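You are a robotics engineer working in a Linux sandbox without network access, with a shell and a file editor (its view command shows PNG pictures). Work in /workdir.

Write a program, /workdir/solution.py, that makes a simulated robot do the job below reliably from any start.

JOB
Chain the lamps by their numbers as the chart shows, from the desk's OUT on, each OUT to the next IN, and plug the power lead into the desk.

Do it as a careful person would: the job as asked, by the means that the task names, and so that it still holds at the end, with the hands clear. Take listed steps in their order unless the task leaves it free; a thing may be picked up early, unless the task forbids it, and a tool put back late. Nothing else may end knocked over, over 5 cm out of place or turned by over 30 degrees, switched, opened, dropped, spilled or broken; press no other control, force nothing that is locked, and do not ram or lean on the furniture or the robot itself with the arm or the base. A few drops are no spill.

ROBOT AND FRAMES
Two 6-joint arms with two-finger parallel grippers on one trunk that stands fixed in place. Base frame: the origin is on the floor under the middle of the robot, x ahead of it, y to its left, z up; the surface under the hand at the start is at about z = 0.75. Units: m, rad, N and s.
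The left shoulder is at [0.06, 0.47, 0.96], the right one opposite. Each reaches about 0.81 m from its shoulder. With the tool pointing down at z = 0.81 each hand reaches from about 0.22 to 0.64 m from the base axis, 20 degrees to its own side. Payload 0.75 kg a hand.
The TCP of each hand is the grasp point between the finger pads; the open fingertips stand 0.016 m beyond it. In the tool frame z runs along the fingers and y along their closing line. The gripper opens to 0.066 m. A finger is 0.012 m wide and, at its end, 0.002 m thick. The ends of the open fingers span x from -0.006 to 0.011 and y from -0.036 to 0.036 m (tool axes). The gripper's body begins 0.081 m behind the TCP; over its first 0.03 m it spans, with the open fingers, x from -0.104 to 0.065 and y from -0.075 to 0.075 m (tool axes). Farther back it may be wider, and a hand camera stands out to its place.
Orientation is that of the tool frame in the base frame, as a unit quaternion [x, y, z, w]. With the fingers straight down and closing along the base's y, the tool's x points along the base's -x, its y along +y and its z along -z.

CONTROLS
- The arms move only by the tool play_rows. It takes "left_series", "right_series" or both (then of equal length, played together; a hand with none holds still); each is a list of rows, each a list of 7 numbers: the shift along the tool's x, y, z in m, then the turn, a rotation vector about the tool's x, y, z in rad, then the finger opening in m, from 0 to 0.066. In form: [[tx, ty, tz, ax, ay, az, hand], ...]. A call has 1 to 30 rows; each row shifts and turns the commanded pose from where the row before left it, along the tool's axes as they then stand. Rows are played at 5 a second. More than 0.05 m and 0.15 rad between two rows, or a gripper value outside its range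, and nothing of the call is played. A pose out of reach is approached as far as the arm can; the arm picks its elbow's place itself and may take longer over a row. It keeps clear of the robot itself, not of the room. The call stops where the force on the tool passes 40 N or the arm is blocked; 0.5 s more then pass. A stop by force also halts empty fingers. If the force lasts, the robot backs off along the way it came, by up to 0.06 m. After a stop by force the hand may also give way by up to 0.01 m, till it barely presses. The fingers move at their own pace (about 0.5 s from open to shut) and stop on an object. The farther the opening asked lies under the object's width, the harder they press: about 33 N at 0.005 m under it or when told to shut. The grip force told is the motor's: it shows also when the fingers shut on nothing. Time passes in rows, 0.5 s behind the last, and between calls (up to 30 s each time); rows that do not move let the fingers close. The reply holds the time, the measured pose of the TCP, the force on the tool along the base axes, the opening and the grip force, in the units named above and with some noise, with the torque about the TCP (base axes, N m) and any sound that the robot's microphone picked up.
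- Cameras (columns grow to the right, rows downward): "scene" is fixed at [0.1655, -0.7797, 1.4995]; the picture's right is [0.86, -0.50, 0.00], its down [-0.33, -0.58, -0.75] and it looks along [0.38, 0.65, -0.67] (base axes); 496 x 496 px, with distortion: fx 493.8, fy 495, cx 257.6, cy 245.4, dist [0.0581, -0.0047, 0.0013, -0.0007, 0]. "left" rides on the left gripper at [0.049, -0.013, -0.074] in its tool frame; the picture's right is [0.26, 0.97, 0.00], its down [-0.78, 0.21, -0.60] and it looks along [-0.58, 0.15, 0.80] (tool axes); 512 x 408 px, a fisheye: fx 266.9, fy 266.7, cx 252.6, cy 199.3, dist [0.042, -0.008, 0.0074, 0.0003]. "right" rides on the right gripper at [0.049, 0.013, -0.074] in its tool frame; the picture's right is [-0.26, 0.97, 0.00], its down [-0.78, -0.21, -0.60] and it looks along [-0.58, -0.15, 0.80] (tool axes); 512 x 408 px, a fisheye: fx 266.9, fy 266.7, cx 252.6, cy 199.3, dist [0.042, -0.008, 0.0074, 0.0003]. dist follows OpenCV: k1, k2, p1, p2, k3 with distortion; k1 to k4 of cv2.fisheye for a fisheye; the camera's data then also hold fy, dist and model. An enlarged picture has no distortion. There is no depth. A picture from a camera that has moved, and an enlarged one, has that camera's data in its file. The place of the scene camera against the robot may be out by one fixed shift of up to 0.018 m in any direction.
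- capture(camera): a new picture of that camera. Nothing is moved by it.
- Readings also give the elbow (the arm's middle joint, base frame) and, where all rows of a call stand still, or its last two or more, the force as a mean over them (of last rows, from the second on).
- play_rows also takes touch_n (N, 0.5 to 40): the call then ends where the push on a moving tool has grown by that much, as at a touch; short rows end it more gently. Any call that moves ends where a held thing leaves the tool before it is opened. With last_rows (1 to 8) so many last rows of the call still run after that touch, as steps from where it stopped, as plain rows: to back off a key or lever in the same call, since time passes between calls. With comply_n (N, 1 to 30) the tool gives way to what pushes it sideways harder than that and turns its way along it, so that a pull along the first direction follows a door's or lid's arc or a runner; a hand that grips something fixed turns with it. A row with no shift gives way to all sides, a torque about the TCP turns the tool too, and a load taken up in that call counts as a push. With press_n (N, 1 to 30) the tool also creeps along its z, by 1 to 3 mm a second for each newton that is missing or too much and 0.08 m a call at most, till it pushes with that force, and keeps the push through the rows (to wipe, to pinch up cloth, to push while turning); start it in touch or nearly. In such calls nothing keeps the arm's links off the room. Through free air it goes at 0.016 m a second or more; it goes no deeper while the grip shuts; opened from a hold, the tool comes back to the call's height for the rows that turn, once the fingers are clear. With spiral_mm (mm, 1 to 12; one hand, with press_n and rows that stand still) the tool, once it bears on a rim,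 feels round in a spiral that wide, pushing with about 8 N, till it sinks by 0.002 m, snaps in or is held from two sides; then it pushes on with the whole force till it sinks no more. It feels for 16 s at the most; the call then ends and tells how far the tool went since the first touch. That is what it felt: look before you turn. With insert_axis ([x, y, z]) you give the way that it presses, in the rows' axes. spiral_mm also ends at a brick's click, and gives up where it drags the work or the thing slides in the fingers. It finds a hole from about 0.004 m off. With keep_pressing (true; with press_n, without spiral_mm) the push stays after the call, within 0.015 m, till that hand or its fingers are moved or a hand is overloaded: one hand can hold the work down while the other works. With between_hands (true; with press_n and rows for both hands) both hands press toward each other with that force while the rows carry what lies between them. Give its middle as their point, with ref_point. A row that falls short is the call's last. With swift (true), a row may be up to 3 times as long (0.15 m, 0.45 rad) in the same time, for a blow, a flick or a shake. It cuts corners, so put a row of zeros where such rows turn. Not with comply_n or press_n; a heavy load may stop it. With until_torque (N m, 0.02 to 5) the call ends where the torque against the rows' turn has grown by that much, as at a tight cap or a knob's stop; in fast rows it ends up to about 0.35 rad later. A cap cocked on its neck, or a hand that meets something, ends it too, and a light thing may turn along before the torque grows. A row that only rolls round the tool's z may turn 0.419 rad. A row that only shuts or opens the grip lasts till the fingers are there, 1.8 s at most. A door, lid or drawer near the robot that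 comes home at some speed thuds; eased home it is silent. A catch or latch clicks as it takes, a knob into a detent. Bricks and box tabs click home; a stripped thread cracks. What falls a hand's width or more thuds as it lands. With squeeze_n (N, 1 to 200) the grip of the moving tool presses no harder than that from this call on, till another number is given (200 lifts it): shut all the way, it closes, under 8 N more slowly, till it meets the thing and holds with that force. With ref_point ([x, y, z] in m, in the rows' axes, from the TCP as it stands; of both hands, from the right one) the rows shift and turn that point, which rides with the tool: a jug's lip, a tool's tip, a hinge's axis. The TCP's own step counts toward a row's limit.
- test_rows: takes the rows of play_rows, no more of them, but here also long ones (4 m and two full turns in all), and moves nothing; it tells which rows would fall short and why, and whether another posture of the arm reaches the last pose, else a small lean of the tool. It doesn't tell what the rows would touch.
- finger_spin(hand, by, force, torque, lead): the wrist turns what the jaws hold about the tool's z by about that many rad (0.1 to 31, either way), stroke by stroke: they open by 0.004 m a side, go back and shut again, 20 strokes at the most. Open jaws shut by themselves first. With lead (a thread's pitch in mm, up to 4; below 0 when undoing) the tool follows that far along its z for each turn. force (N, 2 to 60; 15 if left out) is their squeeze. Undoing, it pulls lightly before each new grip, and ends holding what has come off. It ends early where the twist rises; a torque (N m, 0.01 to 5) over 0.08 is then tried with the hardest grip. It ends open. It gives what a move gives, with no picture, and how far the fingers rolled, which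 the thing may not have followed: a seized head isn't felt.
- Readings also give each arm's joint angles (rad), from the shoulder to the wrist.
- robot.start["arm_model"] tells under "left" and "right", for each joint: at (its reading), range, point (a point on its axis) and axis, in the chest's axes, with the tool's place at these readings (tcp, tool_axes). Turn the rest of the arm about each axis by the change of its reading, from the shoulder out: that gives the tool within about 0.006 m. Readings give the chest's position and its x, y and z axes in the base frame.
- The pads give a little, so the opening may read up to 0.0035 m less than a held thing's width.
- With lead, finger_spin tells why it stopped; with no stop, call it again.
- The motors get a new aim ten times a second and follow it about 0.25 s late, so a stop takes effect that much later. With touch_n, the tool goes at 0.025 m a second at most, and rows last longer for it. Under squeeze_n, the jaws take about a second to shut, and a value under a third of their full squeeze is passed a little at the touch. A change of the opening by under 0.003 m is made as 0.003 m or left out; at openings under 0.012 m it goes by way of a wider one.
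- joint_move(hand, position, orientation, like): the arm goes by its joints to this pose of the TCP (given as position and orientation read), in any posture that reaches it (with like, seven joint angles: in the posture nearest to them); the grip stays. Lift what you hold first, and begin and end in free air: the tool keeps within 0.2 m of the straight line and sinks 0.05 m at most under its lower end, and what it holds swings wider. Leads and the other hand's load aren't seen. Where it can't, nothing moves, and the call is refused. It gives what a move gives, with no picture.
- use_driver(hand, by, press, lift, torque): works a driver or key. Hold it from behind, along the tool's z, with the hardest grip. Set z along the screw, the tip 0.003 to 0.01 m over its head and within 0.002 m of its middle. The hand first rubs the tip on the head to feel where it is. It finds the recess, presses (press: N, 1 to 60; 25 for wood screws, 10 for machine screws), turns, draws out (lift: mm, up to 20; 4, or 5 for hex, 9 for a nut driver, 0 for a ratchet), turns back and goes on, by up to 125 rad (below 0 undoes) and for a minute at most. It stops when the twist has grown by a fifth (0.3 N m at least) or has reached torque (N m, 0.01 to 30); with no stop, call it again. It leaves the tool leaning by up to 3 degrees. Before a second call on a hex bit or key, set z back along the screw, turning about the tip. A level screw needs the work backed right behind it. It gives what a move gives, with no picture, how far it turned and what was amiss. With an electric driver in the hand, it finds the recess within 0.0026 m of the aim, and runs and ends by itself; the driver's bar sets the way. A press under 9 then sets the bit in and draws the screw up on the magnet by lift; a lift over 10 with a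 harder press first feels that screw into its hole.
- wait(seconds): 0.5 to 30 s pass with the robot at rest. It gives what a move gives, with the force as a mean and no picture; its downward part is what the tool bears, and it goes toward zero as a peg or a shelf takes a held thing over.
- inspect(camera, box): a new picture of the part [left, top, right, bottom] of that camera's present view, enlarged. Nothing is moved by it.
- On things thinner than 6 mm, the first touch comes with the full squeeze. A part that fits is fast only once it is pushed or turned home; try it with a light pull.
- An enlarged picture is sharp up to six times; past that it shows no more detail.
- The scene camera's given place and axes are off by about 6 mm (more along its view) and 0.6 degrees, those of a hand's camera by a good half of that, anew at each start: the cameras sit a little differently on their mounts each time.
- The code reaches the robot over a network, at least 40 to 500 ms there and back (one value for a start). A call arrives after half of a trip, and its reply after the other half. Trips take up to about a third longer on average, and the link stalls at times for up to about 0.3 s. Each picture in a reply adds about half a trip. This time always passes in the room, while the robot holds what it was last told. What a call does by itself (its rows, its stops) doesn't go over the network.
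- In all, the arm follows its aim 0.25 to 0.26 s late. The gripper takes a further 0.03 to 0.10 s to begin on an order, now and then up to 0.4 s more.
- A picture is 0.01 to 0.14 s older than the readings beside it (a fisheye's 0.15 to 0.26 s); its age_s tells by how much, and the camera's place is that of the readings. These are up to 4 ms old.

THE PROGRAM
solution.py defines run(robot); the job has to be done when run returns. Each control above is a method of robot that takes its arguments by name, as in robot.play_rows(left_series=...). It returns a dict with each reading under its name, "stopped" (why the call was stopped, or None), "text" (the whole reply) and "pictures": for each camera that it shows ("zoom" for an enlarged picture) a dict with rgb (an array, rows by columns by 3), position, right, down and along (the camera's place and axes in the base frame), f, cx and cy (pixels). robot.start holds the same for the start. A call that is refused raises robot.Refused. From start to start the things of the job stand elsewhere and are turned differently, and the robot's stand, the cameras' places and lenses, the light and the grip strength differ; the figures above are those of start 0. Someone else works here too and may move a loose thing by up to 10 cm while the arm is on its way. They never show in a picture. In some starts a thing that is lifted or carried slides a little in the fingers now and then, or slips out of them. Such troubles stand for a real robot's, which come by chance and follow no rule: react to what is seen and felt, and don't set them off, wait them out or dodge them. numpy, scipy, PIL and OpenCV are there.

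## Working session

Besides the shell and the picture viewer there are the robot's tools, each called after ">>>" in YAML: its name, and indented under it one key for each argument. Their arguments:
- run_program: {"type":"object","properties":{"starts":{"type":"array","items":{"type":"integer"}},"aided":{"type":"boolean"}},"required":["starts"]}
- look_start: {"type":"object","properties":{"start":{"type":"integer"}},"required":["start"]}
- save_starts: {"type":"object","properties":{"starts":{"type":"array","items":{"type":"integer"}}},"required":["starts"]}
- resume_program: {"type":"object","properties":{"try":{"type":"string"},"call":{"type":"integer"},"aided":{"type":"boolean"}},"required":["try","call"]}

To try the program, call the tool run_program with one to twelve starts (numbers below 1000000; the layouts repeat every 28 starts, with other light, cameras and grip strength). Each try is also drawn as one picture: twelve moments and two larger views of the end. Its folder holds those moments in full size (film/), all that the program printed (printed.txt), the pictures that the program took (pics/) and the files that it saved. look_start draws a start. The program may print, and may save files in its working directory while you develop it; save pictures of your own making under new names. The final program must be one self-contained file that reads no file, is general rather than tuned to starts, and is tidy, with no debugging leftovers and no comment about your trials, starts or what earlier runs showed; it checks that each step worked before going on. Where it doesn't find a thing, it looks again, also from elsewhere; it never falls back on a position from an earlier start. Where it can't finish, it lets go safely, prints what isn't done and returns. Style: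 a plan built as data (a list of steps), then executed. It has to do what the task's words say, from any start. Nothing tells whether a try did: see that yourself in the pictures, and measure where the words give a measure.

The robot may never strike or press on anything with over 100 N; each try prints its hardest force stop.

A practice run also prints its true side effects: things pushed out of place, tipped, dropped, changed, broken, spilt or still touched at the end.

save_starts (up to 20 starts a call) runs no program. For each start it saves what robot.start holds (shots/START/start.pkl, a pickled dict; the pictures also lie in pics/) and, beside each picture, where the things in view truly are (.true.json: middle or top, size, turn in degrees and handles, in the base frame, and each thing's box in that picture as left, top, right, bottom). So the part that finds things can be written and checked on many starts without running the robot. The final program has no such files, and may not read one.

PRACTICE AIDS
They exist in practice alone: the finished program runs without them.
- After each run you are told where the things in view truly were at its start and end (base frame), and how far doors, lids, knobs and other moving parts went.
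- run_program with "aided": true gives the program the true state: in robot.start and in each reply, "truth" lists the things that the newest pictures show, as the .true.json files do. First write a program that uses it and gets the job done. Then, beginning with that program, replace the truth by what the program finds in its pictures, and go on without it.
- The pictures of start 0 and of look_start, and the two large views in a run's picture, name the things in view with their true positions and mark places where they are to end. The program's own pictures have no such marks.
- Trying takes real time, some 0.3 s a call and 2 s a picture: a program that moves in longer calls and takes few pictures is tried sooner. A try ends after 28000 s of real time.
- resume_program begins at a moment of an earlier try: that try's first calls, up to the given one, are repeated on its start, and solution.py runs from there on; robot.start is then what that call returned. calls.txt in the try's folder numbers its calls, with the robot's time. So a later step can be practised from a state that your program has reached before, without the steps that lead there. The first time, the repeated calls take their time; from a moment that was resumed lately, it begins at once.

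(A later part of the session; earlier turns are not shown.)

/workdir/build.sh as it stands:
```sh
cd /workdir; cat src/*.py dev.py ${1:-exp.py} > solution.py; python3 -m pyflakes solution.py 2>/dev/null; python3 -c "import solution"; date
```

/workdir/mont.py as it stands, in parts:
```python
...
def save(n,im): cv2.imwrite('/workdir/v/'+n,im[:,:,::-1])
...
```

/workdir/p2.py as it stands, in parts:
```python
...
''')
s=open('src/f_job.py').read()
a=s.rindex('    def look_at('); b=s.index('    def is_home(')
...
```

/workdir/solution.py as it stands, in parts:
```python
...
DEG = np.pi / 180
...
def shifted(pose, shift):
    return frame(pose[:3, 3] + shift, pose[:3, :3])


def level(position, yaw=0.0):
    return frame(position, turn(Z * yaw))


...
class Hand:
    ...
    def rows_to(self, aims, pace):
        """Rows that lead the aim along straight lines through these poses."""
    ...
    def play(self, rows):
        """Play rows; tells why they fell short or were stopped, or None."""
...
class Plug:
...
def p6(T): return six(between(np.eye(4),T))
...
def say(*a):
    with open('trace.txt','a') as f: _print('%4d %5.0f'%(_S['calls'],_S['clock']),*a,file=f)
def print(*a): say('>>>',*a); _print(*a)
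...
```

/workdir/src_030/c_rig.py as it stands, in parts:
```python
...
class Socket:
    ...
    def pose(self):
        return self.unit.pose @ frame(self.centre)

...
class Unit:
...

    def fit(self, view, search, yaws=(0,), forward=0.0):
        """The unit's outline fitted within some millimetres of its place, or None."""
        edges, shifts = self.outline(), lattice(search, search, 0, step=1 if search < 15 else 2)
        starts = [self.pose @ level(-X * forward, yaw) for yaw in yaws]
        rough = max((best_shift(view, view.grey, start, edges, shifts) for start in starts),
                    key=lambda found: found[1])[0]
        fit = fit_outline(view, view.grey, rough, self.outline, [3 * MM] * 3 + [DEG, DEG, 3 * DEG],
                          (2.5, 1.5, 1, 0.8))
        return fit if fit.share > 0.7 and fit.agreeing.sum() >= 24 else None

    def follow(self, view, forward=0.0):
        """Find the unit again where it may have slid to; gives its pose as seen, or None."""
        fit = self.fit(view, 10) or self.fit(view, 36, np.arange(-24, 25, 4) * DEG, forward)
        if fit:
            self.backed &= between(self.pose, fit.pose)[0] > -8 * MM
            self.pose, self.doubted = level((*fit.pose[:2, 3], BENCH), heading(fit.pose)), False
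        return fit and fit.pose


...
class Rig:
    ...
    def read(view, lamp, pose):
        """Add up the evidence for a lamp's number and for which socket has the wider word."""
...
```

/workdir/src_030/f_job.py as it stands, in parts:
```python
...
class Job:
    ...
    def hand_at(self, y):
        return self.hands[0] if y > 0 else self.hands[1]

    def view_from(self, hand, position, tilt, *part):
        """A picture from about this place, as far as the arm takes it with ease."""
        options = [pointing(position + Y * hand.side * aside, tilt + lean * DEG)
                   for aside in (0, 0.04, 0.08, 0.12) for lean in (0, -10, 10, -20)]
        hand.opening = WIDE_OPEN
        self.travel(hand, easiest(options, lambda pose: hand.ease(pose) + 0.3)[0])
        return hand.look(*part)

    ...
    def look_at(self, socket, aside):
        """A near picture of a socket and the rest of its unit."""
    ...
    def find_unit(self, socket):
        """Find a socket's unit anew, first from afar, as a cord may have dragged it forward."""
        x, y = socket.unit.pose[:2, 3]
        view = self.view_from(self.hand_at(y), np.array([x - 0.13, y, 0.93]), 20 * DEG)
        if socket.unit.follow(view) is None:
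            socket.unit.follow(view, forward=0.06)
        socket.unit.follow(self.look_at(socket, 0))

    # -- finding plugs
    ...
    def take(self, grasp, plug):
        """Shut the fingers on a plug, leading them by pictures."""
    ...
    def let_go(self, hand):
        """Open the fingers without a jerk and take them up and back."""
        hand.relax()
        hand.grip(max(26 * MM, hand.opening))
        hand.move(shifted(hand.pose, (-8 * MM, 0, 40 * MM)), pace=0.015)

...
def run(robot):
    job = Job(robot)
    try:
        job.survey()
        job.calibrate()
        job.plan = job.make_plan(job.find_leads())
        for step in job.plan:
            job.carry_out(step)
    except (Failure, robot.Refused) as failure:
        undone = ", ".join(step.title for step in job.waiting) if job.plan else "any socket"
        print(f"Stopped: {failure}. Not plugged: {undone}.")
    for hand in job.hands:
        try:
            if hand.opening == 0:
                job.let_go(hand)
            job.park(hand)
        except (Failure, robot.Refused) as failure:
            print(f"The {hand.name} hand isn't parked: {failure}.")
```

```bash
cd /workdir && for d in runs/0{23,26,27,28,29,30}_start*; do s=${d##*start}; g=$(grep -h " gaps " $d/trace.txt | sed 's/.*gaps //'); echo "$((s%28)) $s $(echo $g | grep -o 'False' | wc -l) $(grep -c SLID $d/trace.txt) $g"; done | sort -n | awk '$3>0 || $4>0' | cut -c1-220; echo; grep -h "follow failed" runs/0{23,26,27,28,29,30}_start*/trace.txt | wc -l
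```

```text
0 28 1 1 [(495, 190, 0.1, True), (495, 50, 0.0, True), (495, -78, 0.1, True), (496, -206, -0.0, True), (496, -334, -0.0, True), (483, -461, 0.5, False)]
0 56 1 1 [(494, 188, -0.0, True), (494, 49, -0.3, True), (493, -79, -0.1, True), (493, -206, -0.2, True), (493, -334, -0.3, True), (480, -462, 0.2, False)]
1 29 1 1 [(534, 194, 1.7, False), (548, 49, -0.1, True), (548, -78, -0.0, True), (548, -205, -0.9, True), (548, -334, -0.1, True), (547, -461, -0.1, True)]
1 57 1 1 [(533, 194, 1.8, False), (548, 49, -0.0, True), (548, -78, 0.0, True), (548, -205, -0.8, True), (548, -334, -0.1, True), (548, -461, -0.0, True)]
2 2 2 2 [(544, 236, 2.4, False), (553, 94, -0.7, True), (528, -35, -0.6, False), (550, -161, -0.6, True), (549, -288, -0.6, True), (548, -416, -0.5, True)]
2 30 2 2 [(545, 237, 2.6, False), (554, 96, -0.5, True), (530, -34, -0.5, False), (551, -160, -0.5, True), (551, -288, -0.4, True), (550, -416, -0.3, True)]
2 58 2 2 [(543, 235, 2.4, False), (551, 94, -0.7, True), (527, -35, -0.6, False), (548, -161, -0.7, True), (546, -288, -0.5, True), (545, -415, -0.4, True)]
2 86 2 2 [(545, 236, 2.6, False), (554, 95, -0.5, True), (530, -34, -0.5, False), (552, -160, -0.5, True), (551, -288, -0.4, True), (550, -416, -0.3, True)]
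3 3 1 1 [(555, 95, -0.5, True), (555, -52, -0.2, True), (554, -179, -0.2, True), (553, -310, 1.7, True), (553, -434, -0.1, True), (538, -566, -5.8, False)]
3 31 1 1 [(555, 95, -0.6, True), (555, -53, -0.3, True), (554, -180, -0.3, True), (553, -310, 1.5, True), (553, -435, -0.3, True), (538, -566, -6.0, False)]
3 59 1 1 [(556, 95, -0.5, True), (556, -52, -0.1, True), (555, -179, -0.1, True), (554, -311, 1.7, True), (554, -435, -0.1, True), (539, -567, -5.8, False)]
4 32 1 1 [(556, 237, -0.3, True), (556, 97, -0.3, True), (555, -32, -0.9, True), (554, -158, -0.3, True), (554, -286, -0.3, True), (538, -413, -0.1, False)]
4 60 1 1 [(558, 237, -0.3, True), (557, 97, -0.4, True), (556, -32, -1.1, True), (555, -158, -0.4, True), (554, -286, -0.4, True), (538, -412, -0.2, False)]
5 33 2 2 [(449, 143, -0.0, False), (455, 1, 0.2, True), (455, -126, 0.2, True), (456, -254, 0.2, True), (456, -382, 0.3, True), (444, -514, 2.3, False)]
5 33 2 3 [(448, 144, 0.0, False), (454, 2, 0.3, True), (455, -126, 0.3, True), (455, -254, 0.3, True), (456, -381, 0.5, True), (444, -513, 2.4, False)]
5 61 2 2 [(448, 144, 0.1, False), (454, 3, 0.3, True), (455, -125, 0.4, True), (455, -253, 0.3, True), (456, -381, 0.4, True), (444, -512, 2.5, False)]
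5 89 2 2 [(447, 144, 0.0, False), (453, 2, 0.3, True), (454, -126, 0.3, True), (454, -254, 0.2, True), (455, -381, 0.3, True), (443, -513, 2.3, False)]
7 35 1 1 [(533, 295, -2.4, False), (542, 150, -0.0, True), (542, 23, 0.0, True), (541, -102, -1.7, True), (542, -232, -0.0, True), (542, -360, -0.0, True)]
7 63 1 1 [(533, 295, -2.4, False), (543, 150, -0.0, True), (543, 23, -0.0, True), (541, -102, -1.8, True), (543, -232, -0.0, True), (543, -360, -0.0, True)]
7 91 1 1 [(534, 294, -2.4, False), (544, 149, 0.0, True), (543, 22, 0.0, True), (542, -103, -1.8, True), (543, -234, -0.1, True), (543, -361, -0.1, True)]
8 36 2 2 [(541, 187, 1.4, False), (550, 44, -0.6, True), (549, -84, -0.3, True), (548, -211, -0.5, True), (547, -339, -0.5, True), (532, -464, -2.3, False)]
8 64 2 2 [(540, 188, 1.4, False), (549, 45, -0.6, True), (549, -83, -0.3, True), (548, -211, -0.4, True), (547, -339, -0.5, True), (532, -464, -2.3, False)]
9 37 2 2 [(556, 140, -0.0, True), (556, 1, 0.0, True), (534, -129, 0.4, False), (556, -254, 0.0, True), (556, -382, 0.0, True), (547, -514, -5.6, False)]
9 65 2 2 [(554, 141, 0.1, True), (554, 1, -0.1, True), (532, -129, 0.4, False), (554, -254, 0.0, True), (554, -381, 0.2, True), (545, -513, -5.5, False)]
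9 93 2 2 [(555, 141, 0.2, True), (555, 2, 0.1, True), (534, -128, 0.5, False), (556, -254, 0.1, True), (556, -382, 0.1, True), (547, -514, -5.5, False)]
10 122 2 2 [(553, 287, -0.1, True), (553, 147, -0.2, True), (541, 18, 1.2, False), (552, -108, -0.0, True), (552, -236, -0.1, True), (542, -368, -2.4, False)]
10 38 2 2 [(552, 288, 0.0, True), (552, 149, 0.1, True), (541, 19, 1.4, False), (553, -107, 0.1, True), (553, -235, 0.1, True), (544, -367, -2.2, False)]
10 66 2 2 [(553, 287, -0.1, True), (553, 147, -0.1, True), (542, 18, 1.2, False), (553, -108, -0.1, True), (552, -236, -0.1, True), (543, -368, -2.4, False)]
10 94 2 2 [(554, 287, -0.0, True), (554, 147, 0.0, True), (542, 18, 1.2, False), (554, -108, -0.0, True), (553, -236, -0.0, True), (544, -368, -2.3, False)]
12 40 2 2 [(545, 247, -3.2, False), (551, 99, -0.0, True), (551, -28, 0.1, True), (550, -156, -0.5, True), (551, -284, 0.0, True), (540, -420, -5.7, False)]
12 68 2 2 [(546, 245, -3.4, False), (551, 97, -0.3, True), (551, -30, -0.3, True), (549, -159, -0.8, True), (550, -286, -0.1, True), (538, -422, -6.0, False)]
12 96 2 2 [(545, 246, -3.3, False), (551, 98, -0.2, True), (550, -29, -0.2, True), (549, -157, -0.6, True), (550, -285, -0.0, True), (539, -421, -5.8, False)]
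13 41 1 1 [(551, 190, 0.0, True), (551, 50, 0.0, True), (551, -78, 0.1, True), (551, -205, 0.1, True), (552, -333, 0.1, True), (530, -466, 0.1, False)]
13 69 1 1 [(549, 189, 0.2, True), (549, 49, 0.0, True), (550, -78, 0.2, True), (550, -206, 0.1, True), (550, -333, 0.1, True), (528, -466, 0.2, False)]
15 43 1 1 [(439, 244, 4.5, False), (449, 99, 0.2, True), (449, -28, 0.2, True), (450, -157, 0.2, True), (450, -285, 0.3, True), (449, -410, -1.9, True)]
15 71 1 1 [(440, 243, 4.3, False), (449, 97, -0.1, True), (449, -30, -0.0, True), (448, -158, 0.1, True), (448, -285, 0.1, True), (447, -410, -2.3, True)]
15 99 1 1 [(437, 245, 4.5, False), (447, 101, 0.4, True), (448, -27, 0.5, True), (449, -155, 0.4, True), (450, -283, 0.4, True), (449, -408, -1.8, True)]
16 16 2 2 [(488, 293, 2.3, False), (497, 151, 0.4, True), (498, 23, 0.4, True), (482, -103, 0.6, False), (500, -232, 0.4, True), (501, -359, 0.3, True)]
16 44 2 2 [(488, 292, 2.2, False), (497, 150, 0.3, True), (497, 23, 0.4, True), (482, -104, 0.5, False), (499, -233, 0.3, True), (499, -360, 0.2, True)]
16 72 2 2 [(488, 292, 2.3, False), (497, 151, 0.4, True), (498, 23, 0.3, True), (482, -103, 0.5, False), (499, -232, 0.3, True), (500, -360, 0.3, True)]
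17 45 2 2 [(546, 195, 3.4, False), (551, 50, -0.0, True), (551, -78, 0.1, True), (551, -206, 0.1, True), (551, -334, 0.0, True), (547, -469, -4.4, False)]
17 73 2 2 [(547, 196, 3.5, False), (553, 50, 0.0, True), (553, -78, 0.1, True), (553, -206, 0.1, True), (553, -334, 0.1, True), (549, -469, -4.4, False)]
18 46 1 1 [(508, 236, -0.3, True), (507, 96, -0.4, True), (507, -32, -0.3, True), (493, -157, -1.1, False), (505, -287, -0.1, True), (504, -414, -0.2, True)]
18 74 1 1 [(507, 235, -0.2, True), (507, 96, -0.3, True), (506, -32, -0.3, True), (493, -157, -1.0, False), (505, -287, -0.3, True), (504, -414, -0.3, True)]
19 47 1 1 [(550, 199, 1.0, True), (553, 59, 1.0, True), (555, -68, 1.1, True), (557, -196, 1.1, True), (541, -324, 1.7, False), (561, -451, 0.9, True)]
19 75 1 1 [(551, 199, 0.8, True), (553, 59, 0.9, True), (555, -69, 1.0, True), (557, -196, 1.0, True), (541, -325, 1.6, False), (561, -452, 0.9, True)]
21 49 1 1 [(504, 135, -0.4, True), (504, -4, -0.4, True), (503, -132, -0.4, True), (502, -260, -0.4, True), (501, -387, -0.4, True), (489, -521, 2.4, False)]
21 77 1 1 [(502, 135, -0.3, True), (502, -4, -0.4, True), (501, -132, -0.3, True), (500, -259, -0.4, True), (499, -387, -0.4, True), (488, -521, 2.5, False)]
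22 50 1 1 [(552, 96, 0.5, True), (553, -44, 0.5, True), (554, -172, 0.6, True), (556, -300, 0.6, True), (557, -428, 0.6, True), (551, -562, -2.0, False)]
22 78 1 1 [(551, 93, 0.4, True), (552, -46, 0.4, True), (553, -174, 0.6, True), (554, -301, 0.5, True), (555, -429, 0.6, True), (549, -562, -1.9, False)]
23 51 1 1 [(452, 189, -0.0, True), (452, 49, -0.0, True), (452, -79, 0.1, True), (448, -209, 0.5, False), (452, -335, 0.0, True), (452, -462, 0.1, True)]
26 54 1 1 [(548, 132, 1.8, True), (549, -10, -1.1, True), (546, -137, -1.0, True), (544, -265, -1.0, True), (542, -392, -0.9, True), (527, -520, -4.4, False)]
27 55 1 1 [(499, 237, -0.3, True), (499, 97, -0.3, True), (498, -30, -0.3, True), (493, -160, 0.8, False), (497, -286, -0.2, True), (496, -413, -0.2, True)]

7
```

```bash
cd /workdir && cat > p5.py <<'EOF'
def sub(f,a,b):
    s=open(f).read(); assert s.count(a)==1,(f,a,s.count(a)); open(f,'w').write(s.replace(a,b))
sub('src/c_rig.py','def fit(self, view, search, yaws=(0,), forward=0.0):','def fit(self, view, search, yaws=(0,), shift=(0, 0, 0)):')
sub('src/c_rig.py','self.pose @ level(-X * forward, yaw) for','self.pose @ level(shift, yaw) for')
sub('src/c_rig.py','def follow(self, view, forward=0.0):','def follow(self, view, shift=(0, 0, 0)):')
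sub('src/c_rig.py','np.arange(-24, 25, 4) * DEG, forward)','np.arange(-24, 25, 4) * DEG, shift)')
sub('src/f_job.py','''        """Find a socket's unit anew, first from afar, as a cord may have dragged it forward."""
        x, y = socket.unit.pose[:2, 3]
        view = self.view_from(self.hand_at(y), np.array([x - 0.13, y, 0.93]), 20 * DEG)
        if socket.unit.follow(view) is None:
            socket.unit.follow(view, forward=0.06)
        socket.unit.follow(self.look_at(socket, 0))
''','''        """Find a socket's unit anew, from afar first: it may have got forward, or off an end."""
        x, y = socket.unit.pose[:2, 3]
        ys = [unit.pose[1, 3] for unit in self.rig.units]
        for aside in [0] + [0.07] * int(y == max(ys)) + [-0.07] * int(y == min(ys)):
            view = self.view_from(self.hand_at(y), np.array([x - 0.13, y + aside, 0.93]), 20 * DEG)
            if any(socket.unit.follow(view, (x, aside, 0)) is not None for x in (0, -0.06)):
                break
        socket.unit.follow(self.look_at(socket, 0))
''')
EOF
python3 p5.py && sed -i 's/if any(socket.unit.follow(view, (x, aside, 0)) is not None for x in (0, -0.06)):/if any(socket.unit.follow(view, (-out, aside, 0)) is not None for out in (0, 0.06)):/' src/f_job.py && grep -n "def find_unit" -A 11 src/f_job.py && awk 'length>100' src/*.py
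cat > exp.py <<'EOF'

# ================= fault injection
_F=dict(done=set(),takes=0)
_co=Job.carry_out
def _co2(j,step):
    if step.title=="lamp 5's IN" and 'lamp' not in _F['done']:
        _F['done'].add('lamp'); u=step.socket.unit
        # the belief is put 9 cm out; the true lamp then lies 9 cm outward of it (forward belief keeps clear)
        u.pose=shifted(u.pose,(0,0.085,0)); u.doubted=True; say('INJECT lamp belief',p6(u.pose))
    _co(j,step)
    if step.title=="lamp 2's OUT" and 'pull' not in _F['done']:
        _F['done'].add('pull')
        v=[s for s in j.plan if s.title=="lamp 2's IN"][0]
        hold=j.take(v.socket.grasp,Plug(v.colour,v.socket.pose)); h=hold.hand
        say('INJECT pull')
        h.play(h.rows_to([shifted(h.aim,(-0.05,0,0.004))],0.05))
        h.play(h.rows_to([shifted(h.aim,(-0.015,0,0))],0.05))
        j.let_go(h); say('INJECT pulled, pops',h.pops)
Job.carry_out=_co2
_tk=Job.take
def _tk2(j,g,p):
    _F['takes']+=1
    if _F['takes']==2:
        p.pose=shifted(p.pose,(-0.05,0.06,0)); say('INJECT plug belief')
    return _tk(j,g,p)
Job.take=_tk2
EOF
sh build.sh; python3 -c "import ast;ast.parse(open('solution.py').read())"
```

```text
175:    def find_unit(self, socket):
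176-        """Find a socket's unit anew, from afar first: it may have got forward, or off an end."""
177-        x, y = socket.unit.pose[:2, 3]
178-        ys = [unit.pose[1, 3] for unit in self.rig.units]
179-        for aside in [0] + [0.07] * int(y == max(ys)) + [-0.07] * int(y == min(ys)):
180-            view = self.view_from(self.hand_at(y), np.array([x - 0.13, y + aside, 0.93]), 20 * DEG)
181-            if any(socket.unit.follow(view, (-out, aside, 0)) is not None for out in (0, 0.06)):
182-                break
183-        socket.unit.follow(self.look_at(socket, 0))
184-
185-    # -- finding plugs
186-
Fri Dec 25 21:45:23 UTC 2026
```

```bash
cd /workdir && sed -i 's/(0,0.085,0)/(0,0.06,0)/' exp.py && sh build.sh
```

```text
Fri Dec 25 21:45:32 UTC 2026
```

>>> run_program:
  starts: [74,75,99,76]

```text
start 74: the program ran to its end; ended at 710 s after 609 calls; force stops 0; side effects: none; picture: runs/031_start74/film.png
truly, at the start (base frame, m): yellow lead middle [0.336, 0.122, 0.753]; yellow plug middle [0.438, 0.154, 0.757], turned -87.0 degrees; yellow plug middle [0.441, 0.098, 0.757], turned -87.0 degrees; red lead middle [0.301, -0.035, 0.753]; red plug middle [0.375, 0.041, 0.757], turned -60.0 degrees; red plug middle [0.405, -0.007, 0.757], turned -59.0 degrees; white lead middle [0.283, -0.081, 0.755]; white plug middle [0.389, -0.069, 0.758], turned -97.0 degrees; white plug middle [0.381, -0.126, 0.757], turned -101.0 degrees; blue lead middle [0.28, -0.226, 0.753]; blue plug middle [0.382, -0.192, 0.757], turned -87.0 degrees; blue plug middle [0.385, -0.248, 0.757], turned -87.0 degrees; orange lead middle [0.308, -0.425, 0.753]; orange plug middle [0.392, -0.359, 0.757], turned -67.0 degrees; orange plug middle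 [0.414, -0.41, 0.757], turned -67.0 degrees; power lead middle [0.385, 0.357, 0.755]
truly, at the end (base frame, m): yellow lead middle [0.394, 0.168, 0.762]; yellow plug middle [0.496, 0.206, 0.774], turned -90.0 degrees; yellow plug middle [0.496, 0.129, 0.774], turned -90.0 degrees; red lead middle [0.405, -0.026, 0.762]; red plug middle [0.496, 0.072, 0.774], turned -89.0 degrees; red plug middle [0.496, -0.126, 0.774], turned -91.0 degrees; white lead middle [0.402, -0.092, 0.762]; white plug middle [0.496, -0.001, 0.774], turned -89.0 degrees; white plug middle [0.496, -0.181, 0.774], turned -91.0 degrees; blue lead middle [0.405, -0.156, 0.764]; blue plug middle [0.496, -0.057, 0.774], turned -89.0 degrees; blue plug middle [0.496, -0.256, 0.774], turned -92.0 degrees; orange lead middle [0.394, -0.347, 0.763]; orange plug middle [0.496, -0.313, 0.774], turned -90.0 degrees; orange plug middle [0.496, -0.384, 0.774], turned -90.0 degrees; power lead middle [0.416, 0.333, 0.759]
lamp 1's IN: the yellow plug isn't where it was seen

start 75: the program ran to its end; ended at 757 s after 607 calls; force stops 0; side effects: none; picture: runs/031_start75/film.png
truly, at the start (base frame, m): yellow lead middle [0.353, 0.08, 0.753]; yellow plug middle [0.431, 0.153, 0.757], turned -62.0 degrees; yellow plug middle [0.458, 0.104, 0.757], turned -62.0 degrees; red lead middle [0.363, -0.027, 0.753]; red plug middle [0.464, 0.009, 0.757], turned -86.0 degrees; red plug middle [0.468, -0.047, 0.757], turned -86.0 degrees; white lead middle [0.41, -0.149, 0.753]; white plug middle [0.511, -0.116, 0.757], turned -87.0 degrees; white plug middle [0.514, -0.172, 0.757], turned -87.0 degrees; blue lead middle [0.331, -0.249, 0.753]; blue plug middle [0.433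, -0.214, 0.757], turned -86.0 degrees; blue plug middle [0.436, -0.27, 0.757], turned -86.0 degrees; orange lead middle [0.326, -0.429, 0.753]; orange plug middle [0.41, -0.363, 0.757], turned -67.0 degrees; orange plug middle [0.432, -0.414, 0.757], turned -67.0 degrees; power lead middle [0.445, 0.281, 0.755]
truly, at the end (base frame, m): yellow lead middle [0.444, 0.118, 0.762]; yellow plug middle [0.546, 0.155, 0.774], turned -90.0 degrees; yellow plug middle [0.546, 0.079, 0.774], turned -90.0 degrees; red lead middle [0.455, -0.075, 0.764]; red plug middle [0.546, 0.022, 0.774], turned -90.0 degrees; red plug middle [0.546, -0.175, 0.774], turned -91.0 degrees; white lead middle [0.452, -0.143, 0.762]; white plug middle [0.546, -0.051, 0.774], turned -89.0 degrees; white plug middle [0.546, -0.231, 0.774], turned -92.0 degrees; blue lead middle [0.455, -0.205, 0.765]; blue plug middle [0.546, -0.107, 0.774], turned -89.0 degrees; blue plug middle [0.546, -0.305, 0.774], turned -91.0 degrees; orange lead middle [0.443, -0.398, 0.763]; orange plug middle [0.546, -0.362, 0.774], turned -90.0 degrees; orange plug middle [0.545, -0.435, 0.774], turned -90.0 degrees; power lead middle [0.466, 0.285, 0.759]
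lamp 1's IN: the yellow plug isn't where it was seen

start 99: the program ran to its end; ended at 780 s after 585 calls; force stops 0; side effects: none; picture: runs/031_start99/film.png
truly, at the start (base frame, m): yellow lead middle [0.279, 0.227, 0.753]; yellow plug middle [0.386, 0.233, 0.757], turned -102.0 degrees; yellow plug middle [0.374, 0.178, 0.757], turned -102.0 degrees; red lead middle [0.24, 0.001, 0.753]; red plug middle [0.32, 0.072, 0.757], turned -64.0 degrees; red plug middle [0.345, 0.022, 0.757], turned -64.0 degrees; white lead middle [0.247, -0.108, 0.753]; white plug middle [0.354, -0.098, 0.757], turned -99.0 degrees; white plug middle [0.345, -0.153, 0.757], turned -99.0 degrees; blue lead middle [0.275, -0.26, 0.753]; blue plug middle [0.377, -0.226, 0.757], turned -87.0 degrees; blue plug middle [0.38, -0.282, 0.757], turned -87.0 degrees; orange lead middle [0.287, -0.421, 0.753]; orange plug middle [0.379, -0.367, 0.757], turned -75.0 degrees; orange plug middle [0.394, -0.421, 0.757], turned -75.0 degrees; power lead middle [0.339, 0.36, 0.755]
truly, at the end (base frame, m): yellow lead middle [0.344, 0.174, 0.762]; yellow plug middle [0.446, 0.216, 0.774], turned -90.0 degrees; yellow plug middle [0.446, 0.128, 0.774], turned -90.0 degrees; red lead middle [0.355, -0.026, 0.762]; red plug middle [0.446, 0.072, 0.774], turned -88.0 degrees; red plug middle [0.446, -0.125, 0.774], turned -91.0 degrees; white lead middle [0.352, -0.091, 0.762]; white plug middle [0.446, -0.001, 0.774], turned -90.0 degrees; white plug middle [0.446, -0.181, 0.774], turned -91.0 degrees; blue lead middle [0.355, -0.155, 0.764]; blue plug middle [0.446, -0.057, 0.774], turned -90.0 degrees; blue plug middle [0.446, -0.256, 0.774], turned -91.0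 degrees; orange lead middle [0.343, -0.345, 0.763]; orange plug middle [0.446, -0.312, 0.774], turned -90.0 degrees; orange plug middle [0.445, -0.382, 0.774], turned -92.0 degrees; power lead middle [0.366, 0.335, 0.759]
lamp 1's IN: the yellow plug isn't where it was seen

start 76: the program ran to its end; ended at 752 s after 645 calls; force stops 0; side effects: none; picture: runs/031_start76/film.png
truly, at the start (base frame, m): yellow lead middle [0.307, 0.14, 0.753]; yellow plug middle [0.414, 0.132, 0.757], turned -110.0 degrees; yellow plug middle [0.395, 0.079, 0.757], turned -110.0 degrees; red lead middle [0.304, -0.055, 0.753]; red plug middle [0.395, 0.001, 0.757], turned -76.0 degrees; red plug middle [0.411, -0.053, 0.757], turned -74.0 degrees; white lead middle [0.299, -0.101, 0.756]; white plug middle [0.399, -0.14, 0.758], turned -128.0 degrees; white plug middle [0.364, -0.185, 0.757], turned -125.0 degrees; blue lead middle [0.36, -0.318, 0.753]; blue plug middle [0.427, -0.234, 0.757], turned -54.0 degrees; blue plug middle [0.46, -0.279, 0.757], turned -54.0 degrees; orange lead middle [0.236, -0.444, 0.752]; orange plug middle [0.323, -0.383, 0.757], turned -71.0 degrees; orange plug middle [0.342, -0.435, 0.757], turned -70.0 degrees; power lead middle [0.396, 0.296, 0.755]
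truly, at the end (base frame, m): yellow lead middle [0.394, 0.118, 0.762]; yellow plug middle [0.496, 0.155, 0.774], turned -90.0 degrees; yellow plug middle [0.496, 0.078, 0.774], turned -90.0 degrees; red lead middle [0.404, -0.075, 0.762]; red plug middle [0.496, 0.022, 0.774], turned -88.0 degrees; red plug middle [0.496, -0.175, 0.774], turned -92.0 degrees; white lead middle [0.402, -0.143, 0.762]; white plug middle [0.496, -0.052, 0.774], turned -89.0 degrees; white plug middle [0.496, -0.231, 0.774], turned -91.0 degrees; blue lead middle [0.405, -0.206, 0.765]; blue plug middle [0.496, -0.107, 0.774], turned -89.0 degrees; blue plug middle [0.496, -0.306, 0.774], turned -91.0 degrees; orange lead middle [0.394, -0.397, 0.762]; orange plug middle [0.496, -0.362, 0.774], turned -90.0 degrees; orange plug middle [0.496, -0.434, 0.774], turned -91.0 degrees; power lead middle [0.417, 0.286, 0.759]
lamp 1's IN: the yellow plug isn't where it was seen
```

```bash
cd /workdir && for s in 74 99; do echo == $s; grep -n "INJECT\|pop\|FIND UNIT\|HOME\|SLID\|>>>" runs/031_start$s/trace.txt | cut -c1-170 | head -48; done
```

```text
== 74
63:  99   124 HOME the desk's OUT clicked unit  507.7  236.3  750.0 |   0.0   0.0  -0.5
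68: 101   127 INJECT plug belief
70: 103   130 >>> lamp 1's IN: the yellow plug isn't where it was seen
71: 110   138 FIND UNIT  506.4   96.3  750.0 |   0.0   0.0  -0.3 backed True doubted False
90: 147   179 HOME lamp 1's IN clicked unit  507.0   97.2  750.0 |   0.0   0.0  -1.0
118: 201   241 HOME lamp 1's OUT clicked unit  507.5   96.2  750.0 |   0.0   0.0  -0.7
126: 217   261 SLID  506.5 -156.4  750.0 |   0.0   0.0  -0.2 True
145: 252   302 HOME lamp 2's IN clicked unit  506.4 -156.5  750.0 |   0.0   0.0   0.1
163: 288   341 HOME lamp 2's OUT clicked unit  506.7 -156.8  750.0 |   0.0   0.0  -0.2
164: 295   349 INJECT pull
165: 296   350    !! None pop []
166: 300   354 INJECT pulled, pops 1
167: 305   361 FIND UNIT  507.6  236.2  750.0 |   0.0   0.0  -0.6 backed True doubted False
169: 307   362 HOME the desk's OUT clicked unit  507.7  236.1  750.0 |   0.0   0.0  -0.6
170: 311   367 FIND UNIT  507.6   96.7  750.0 |   0.0   0.0  -0.5 backed True doubted False
172: 313   368 HOME lamp 1's IN clicked unit  507.5   96.8  750.0 |   0.0   0.0  -0.5
174: 315   370 HOME lamp 1's OUT clicked unit  507.6   96.1  750.0 |   0.0   0.0  -1.0
175: 320   378 FIND UNIT  502.9 -161.2  750.0 |   0.0   0.0   4.1 backed True doubted False
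177: 322   379 NOT HOME lamp 2's IN clicked unit  502.4 -160.9  750.0 |   0.0   0.0   4.2
200: 372   438 HOME lamp 2's IN clicked unit  506.4 -155.0  750.0 |   0.0   0.0  -0.0
202: 374   439 HOME lamp 2's OUT clicked unit  506.7 -155.5  750.0 |   0.0   0.0  -0.3
203: 378   444 FIND UNIT  505.6  -30.0  750.0 |   0.0   0.0  -0.1 backed True doubted False
217: 409   481 HOME lamp 3's IN clicked unit  506.3  -30.8  750.0 |   0.0   0.0   0.4
232: 442   521 HOME lamp 3's OUT clicked unit  506.8  -31.0  750.0 |   0.0   0.0   0.1
233: 446   526 FIND UNIT  505.7 -285.3  750.0 |   0.0   0.0  -0.2 backed True doubted False
249: 478   563 HOME lamp 4's IN clicked unit  505.8 -284.9  750.0 |   0.0   0.0  -0.3
265: 512   602 HOME lamp 4's OUT clicked unit  506.5 -285.9  750.0 |   0.0   0.0  -0.1
266: 512   602 INJECT lamp belief  503.7 -353.6  750.0 |   0.0   0.0  -0.1
267: 518   609 FIND UNIT  505.4 -413.1  750.0 |   0.0   0.0  -0.2 backed True doubted False
283: 551   644 HOME lamp 5's IN clicked unit  505.6 -412.5  750.0 |   0.0   0.0  -0.2
285: 553   646 HOME lamp 5's IN clicked unit  505.5 -412.5  750.0 |   0.0   0.0  -0.2
287: 555   648 HOME lamp 4's OUT clicked unit  506.7 -286.0  750.0 |   0.0   0.0  -0.1
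289: 557   650 HOME lamp 4's IN clicked unit  506.3 -285.5  750.0 |   0.0   0.0   0.1
291: 559   652 HOME lamp 3's OUT clicked unit  506.5  -31.0  750.0 |   0.0   0.0   0.2
293: 561   654 HOME lamp 3's IN clicked unit  506.7  -30.9  750.0 |   0.0   0.0   0.2
295: 563   657 HOME lamp 2's OUT clicked unit  506.7 -155.6  750.0 |   0.0   0.0  -0.3
297: 565   658 HOME lamp 2's IN clicked unit  506.6 -155.3  750.0 |   0.0   0.0  -0.0
299: 568   665 HOME lamp 1's OUT clicked unit  507.4   96.2  750.0 |   0.0   0.0  -0.9
301: 570   667 HOME lamp 1's IN clicked unit  507.7   96.6  750.0 |   0.0   0.0  -0.5
303: 572   668 HOME the desk's OUT clicked unit  507.8  236.3  750.0 |   0.0   0.0  -0.6
318: 605   704 HOME the desk's power socket clicked unit  508.4  236.5  750.0 |   0.0   0.0  -0.2
320: 607   706 HOME the desk's OUT clicked unit  508.2  236.0  750.0 |   0.0   0.0  -0.9
== 99
47:  67    93 SLID  448.9  251.6  750.0 |   0.0   0.0   0.2 True
66: 103   136 HOME the desk's OUT clicked unit  448.9  251.8  750.0 |   0.0   0.0   0.0
71: 105   139 INJECT plug belief
73: 107   143 >>> lamp 1's IN: the yellow plug isn't where it was seen
74: 114   152 FIND UNIT  449.1  100.6  750.0 |   0.0   0.0   0.3 backed True doubted False
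91: 146   192 HOME lamp 1's IN clicked unit  449.4  101.6  750.0 |   0.0   0.0  -0.3
106: 178   234 HOME lamp 1's OUT clicked unit  450.2  100.7  750.0 |   0.0   0.0   0.2
123: 214   289 HOME lamp 2's IN clicked unit  451.8 -155.8  750.0 |   0.0   0.0   0.3
141: 248   331 HOME lamp 2's OUT clicked unit  452.0 -155.7  750.0 |   0.0   0.0   0.3
142: 255   340 INJECT pull
143: 256   342    !! None pop []
144: 260   346 INJECT pulled, pops 1
145: 265   353 FIND UNIT  448.8  251.3  750.0 |   0.0   0.0   0.0 backed True doubted False
147: 267   355 HOME the desk's OUT clicked unit  448.8  251.7  750.0 |   0.0   0.0   0.1
148: 271   360 FIND UNIT  450.1  100.7  750.0 |   0.0   0.0   0.2 backed True doubted False
150: 273   362 HOME lamp 1's IN clicked unit  450.1  100.9  750.0 |   0.0   0.0   0.3
152: 275   364 HOME lamp 1's OUT clicked unit  450.1  100.6  750.0 |   0.0   0.0   0.2
153: 280   372 FIND UNIT  442.7 -163.5  750.0 |   0.0   0.0   8.5 backed False doubted False
155: 282   374 NOT HOME lamp 2's IN clicked unit  442.8 -163.3  750.0 |   0.0   0.0   8.6
163: 297   392 SLID  451.2 -152.9  750.0 |   0.0   0.0   1.0 True
184: 336   443 HOME lamp 2's IN clicked unit  451.9 -151.9  750.0 |   0.0   0.0   0.3
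186: 338   445 HOME lamp 2's OUT clicked unit  452.1 -152.2  750.0 |   0.0   0.0   0.3
187: 343   455 FIND UNIT  449.8  -27.4  750.0 |   0.0   0.0   0.3 backed True doubted False
203: 379   508 HOME lamp 3's IN clicked unit  450.3  -27.7  750.0 |   0.0   0.0   0.7
218: 413   556 HOME lamp 3's OUT clicked unit  451.4  -27.8  750.0 |   0.0   0.0   0.3
219: 417   561 FIND UNIT  451.3 -283.4  750.0 |   0.0   0.0   0.3 backed True doubted False
235: 449   602 HOME lamp 4's IN clicked unit  451.9 -283.1  750.0 |   0.0   0.0   0.1
253: 485   647 HOME lamp 4's OUT clicked unit  452.1 -283.4  750.0 |   0.0   0.0   0.2
254: 485   647 INJECT lamp belief  449.5 -349.5  750.0 |   0.0   0.0  -2.0
255: 491   655 FIND UNIT  450.1 -408.9  750.0 |   0.0   0.0  -1.9 backed True doubted False
272: 526   699 HOME lamp 5's IN clicked unit  450.8 -409.8  750.0 |   0.0   0.0  -1.7
274: 528   701 HOME lamp 5's IN clicked unit  451.0 -409.8  750.0 |   0.0   0.0  -1.7
276: 530   703 HOME lamp 4's OUT clicked unit  451.9 -283.2  750.0 |   0.0   0.0   0.2
278: 532   705 HOME lamp 4's IN clicked unit  452.0 -283.3  750.0 |   0.0   0.0   0.2
280: 534   708 HOME lamp 3's OUT clicked unit  451.2  -28.0  750.0 |   0.0   0.0   0.3
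282: 537   715 HOME lamp 3's IN clicked unit  450.7  -27.9  750.0 |   0.0   0.0   0.5
284: 540   722 HOME lamp 2's OUT clicked unit  451.8 -152.0  750.0 |   0.0   0.0   0.3
286: 542   724 HOME lamp 2's IN clicked unit  451.8 -152.1  750.0 |   0.0   0.0   0.3
288: 545   730 HOME lamp 1's OUT clicked unit  449.9  100.6  750.0 |   0.0   0.0   0.2
290: 547   733 HOME lamp 1's IN clicked unit  450.0  100.7  750.0 |   0.0   0.0   0.2
292: 549   735 HOME the desk's OUT clicked unit  448.6  251.7  750.0 |   0.0   0.0   0.0
307: 581   774 HOME the desk's power socket clicked unit  448.9  251.7  750.0 |   0.0   0.0   0.5
309: 583   776 HOME the desk's OUT clicked unit  449.1  251.7  750.0 |   0.0   0.0  -0.2
```

```bash
cd /workdir && : > exp.py && ls shots | sort -n | tr '\n' ' '; ls runs/030_start174 runs/030_start174/film | head -30; ls runs/030_start174/pics | head -5; ls runs/030_start174/pics | tail -4
```

```text
0 1 2 3 4 5 6 7 8 9 10 11 12 13 14 15 16 17 18 19 20 21 22 23 24 25 26 27 runs/030_start174:
calls.txt
film
film.png
log.pkl
pics
printed.txt
solution.py
trace.txt

runs/030_start174/film:
00_0s.png
01_35s.png
02_67s.png
03_89s.png
04_127s.png
05_178s.png
06_248s.png
07_345s.png
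08_480s.png
09_562s.png
10_658s.png
11_733s.png
000_left.json
000_left.png
000_right.json
000_right.png
000_scene.json
604_zoom.json
604_zoom.png
607_zoom.json
607_zoom.png
```

```bash
cd /workdir && python3 - <<'EOF'
from PIL import Image, ImageDraw
import glob
W=215
M=Image.new('RGB',(7*W,4*250))
for s in range(28):
    f=glob.glob(f'shots/{s}/pics/*scene.png')[0]
    im=Image.open(f).convert('RGB').crop((290,40,496,290))
    ImageDraw.Draw(im).text((2,2),str(s),fill='red')
    M.paste(im,((s%7)*W,(s//7)*250))
M.save('v/charts.png')
EOF
```

```text
(no output)
```

View /workdir/v/charts.png

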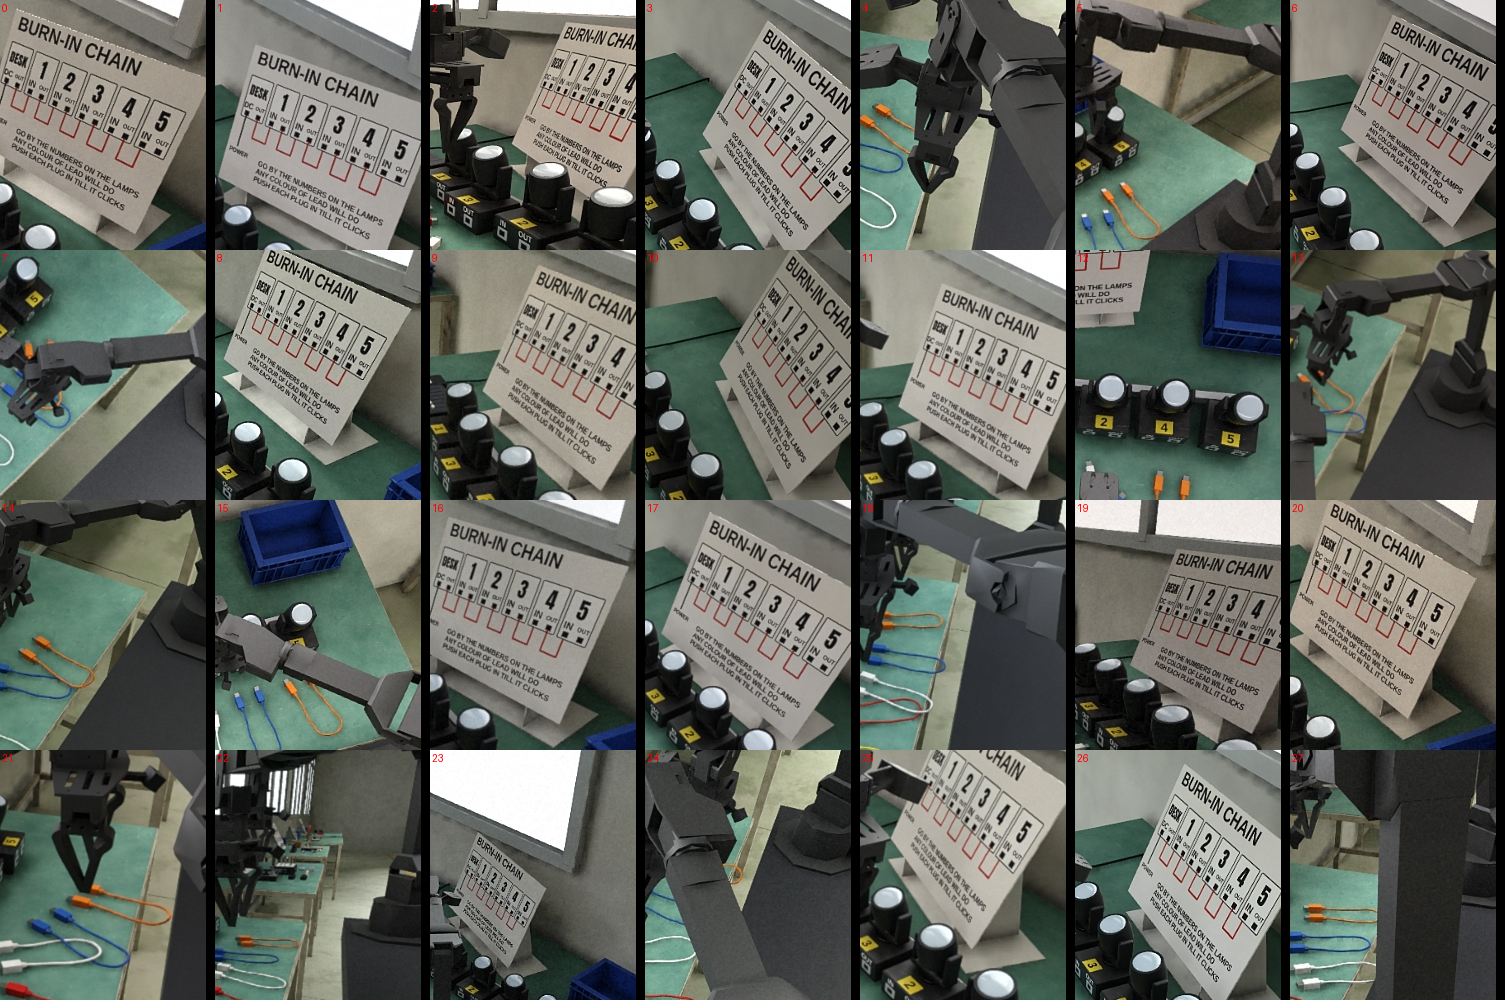

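```bash
cd /workdir && python3 - <<'EOF'
f='src/f_job.py'; s=open(f).read()
a='''    except (Failure, robot.Refused) as failure:
        undone ='''
b='''    except Exception as failure:    # whatever ends the job, the hands are to let go and clear off
        undone ='''
assert s.count(a)==1; open(f,'w').write(s.replace(a,b))
EOF
cat src/*.py > solution.py && cp solution.py final_032.py && cp -r src src_032 && python3 -m pyflakes solution.py 2>&1 | head; python3 -c "import solution; print(solution.run)"; awk 'length>100' solution.py; wc -l solution.py; grep -n "open(\|pickle\|truth\|start [0-9]\|TODO\|print(" solution.py; tail -22 solution.py
```

```text
python3.13: No module named pyflakes
<function run at 0x7f0426f67920>
2031 solution.py
668:def label_print(view, pose):
822:        printed = label_print(view, pose)
1951:            print(f"{step.title}: the plug has clicked, but isn't seen clearly")
1983:                print(f"{step.title}: {failure}")
2024:        print(f"Stopped: {failure}. Not plugged: {undone}.")
2031:            print(f"The {hand.name} hand isn't parked: {failure}.")
        # and the plug beside the power's once more after it.
        return steps + steps[::-1] + [power, steps[0]]


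def run(robot):
    job = Job(robot)
    try:
        job.survey()
        job.calibrate()
        job.plan = job.make_plan(job.find_leads())
        for step in job.plan:
            job.carry_out(step)
    except Exception as failure:    # whatever ends the job, the hands are to let go and clear off
        undone = ", ".join(step.title for step in job.waiting) if job.plan else "any socket"
        print(f"Stopped: {failure}. Not plugged: {undone}.")
    for hand in job.hands:
        try:
            if hand.opening == 0:
                job.let_go(hand)
            job.park(hand)
        except (Failure, robot.Refused) as failure:
            print(f"The {hand.name} hand isn't parked: {failure}.")
```

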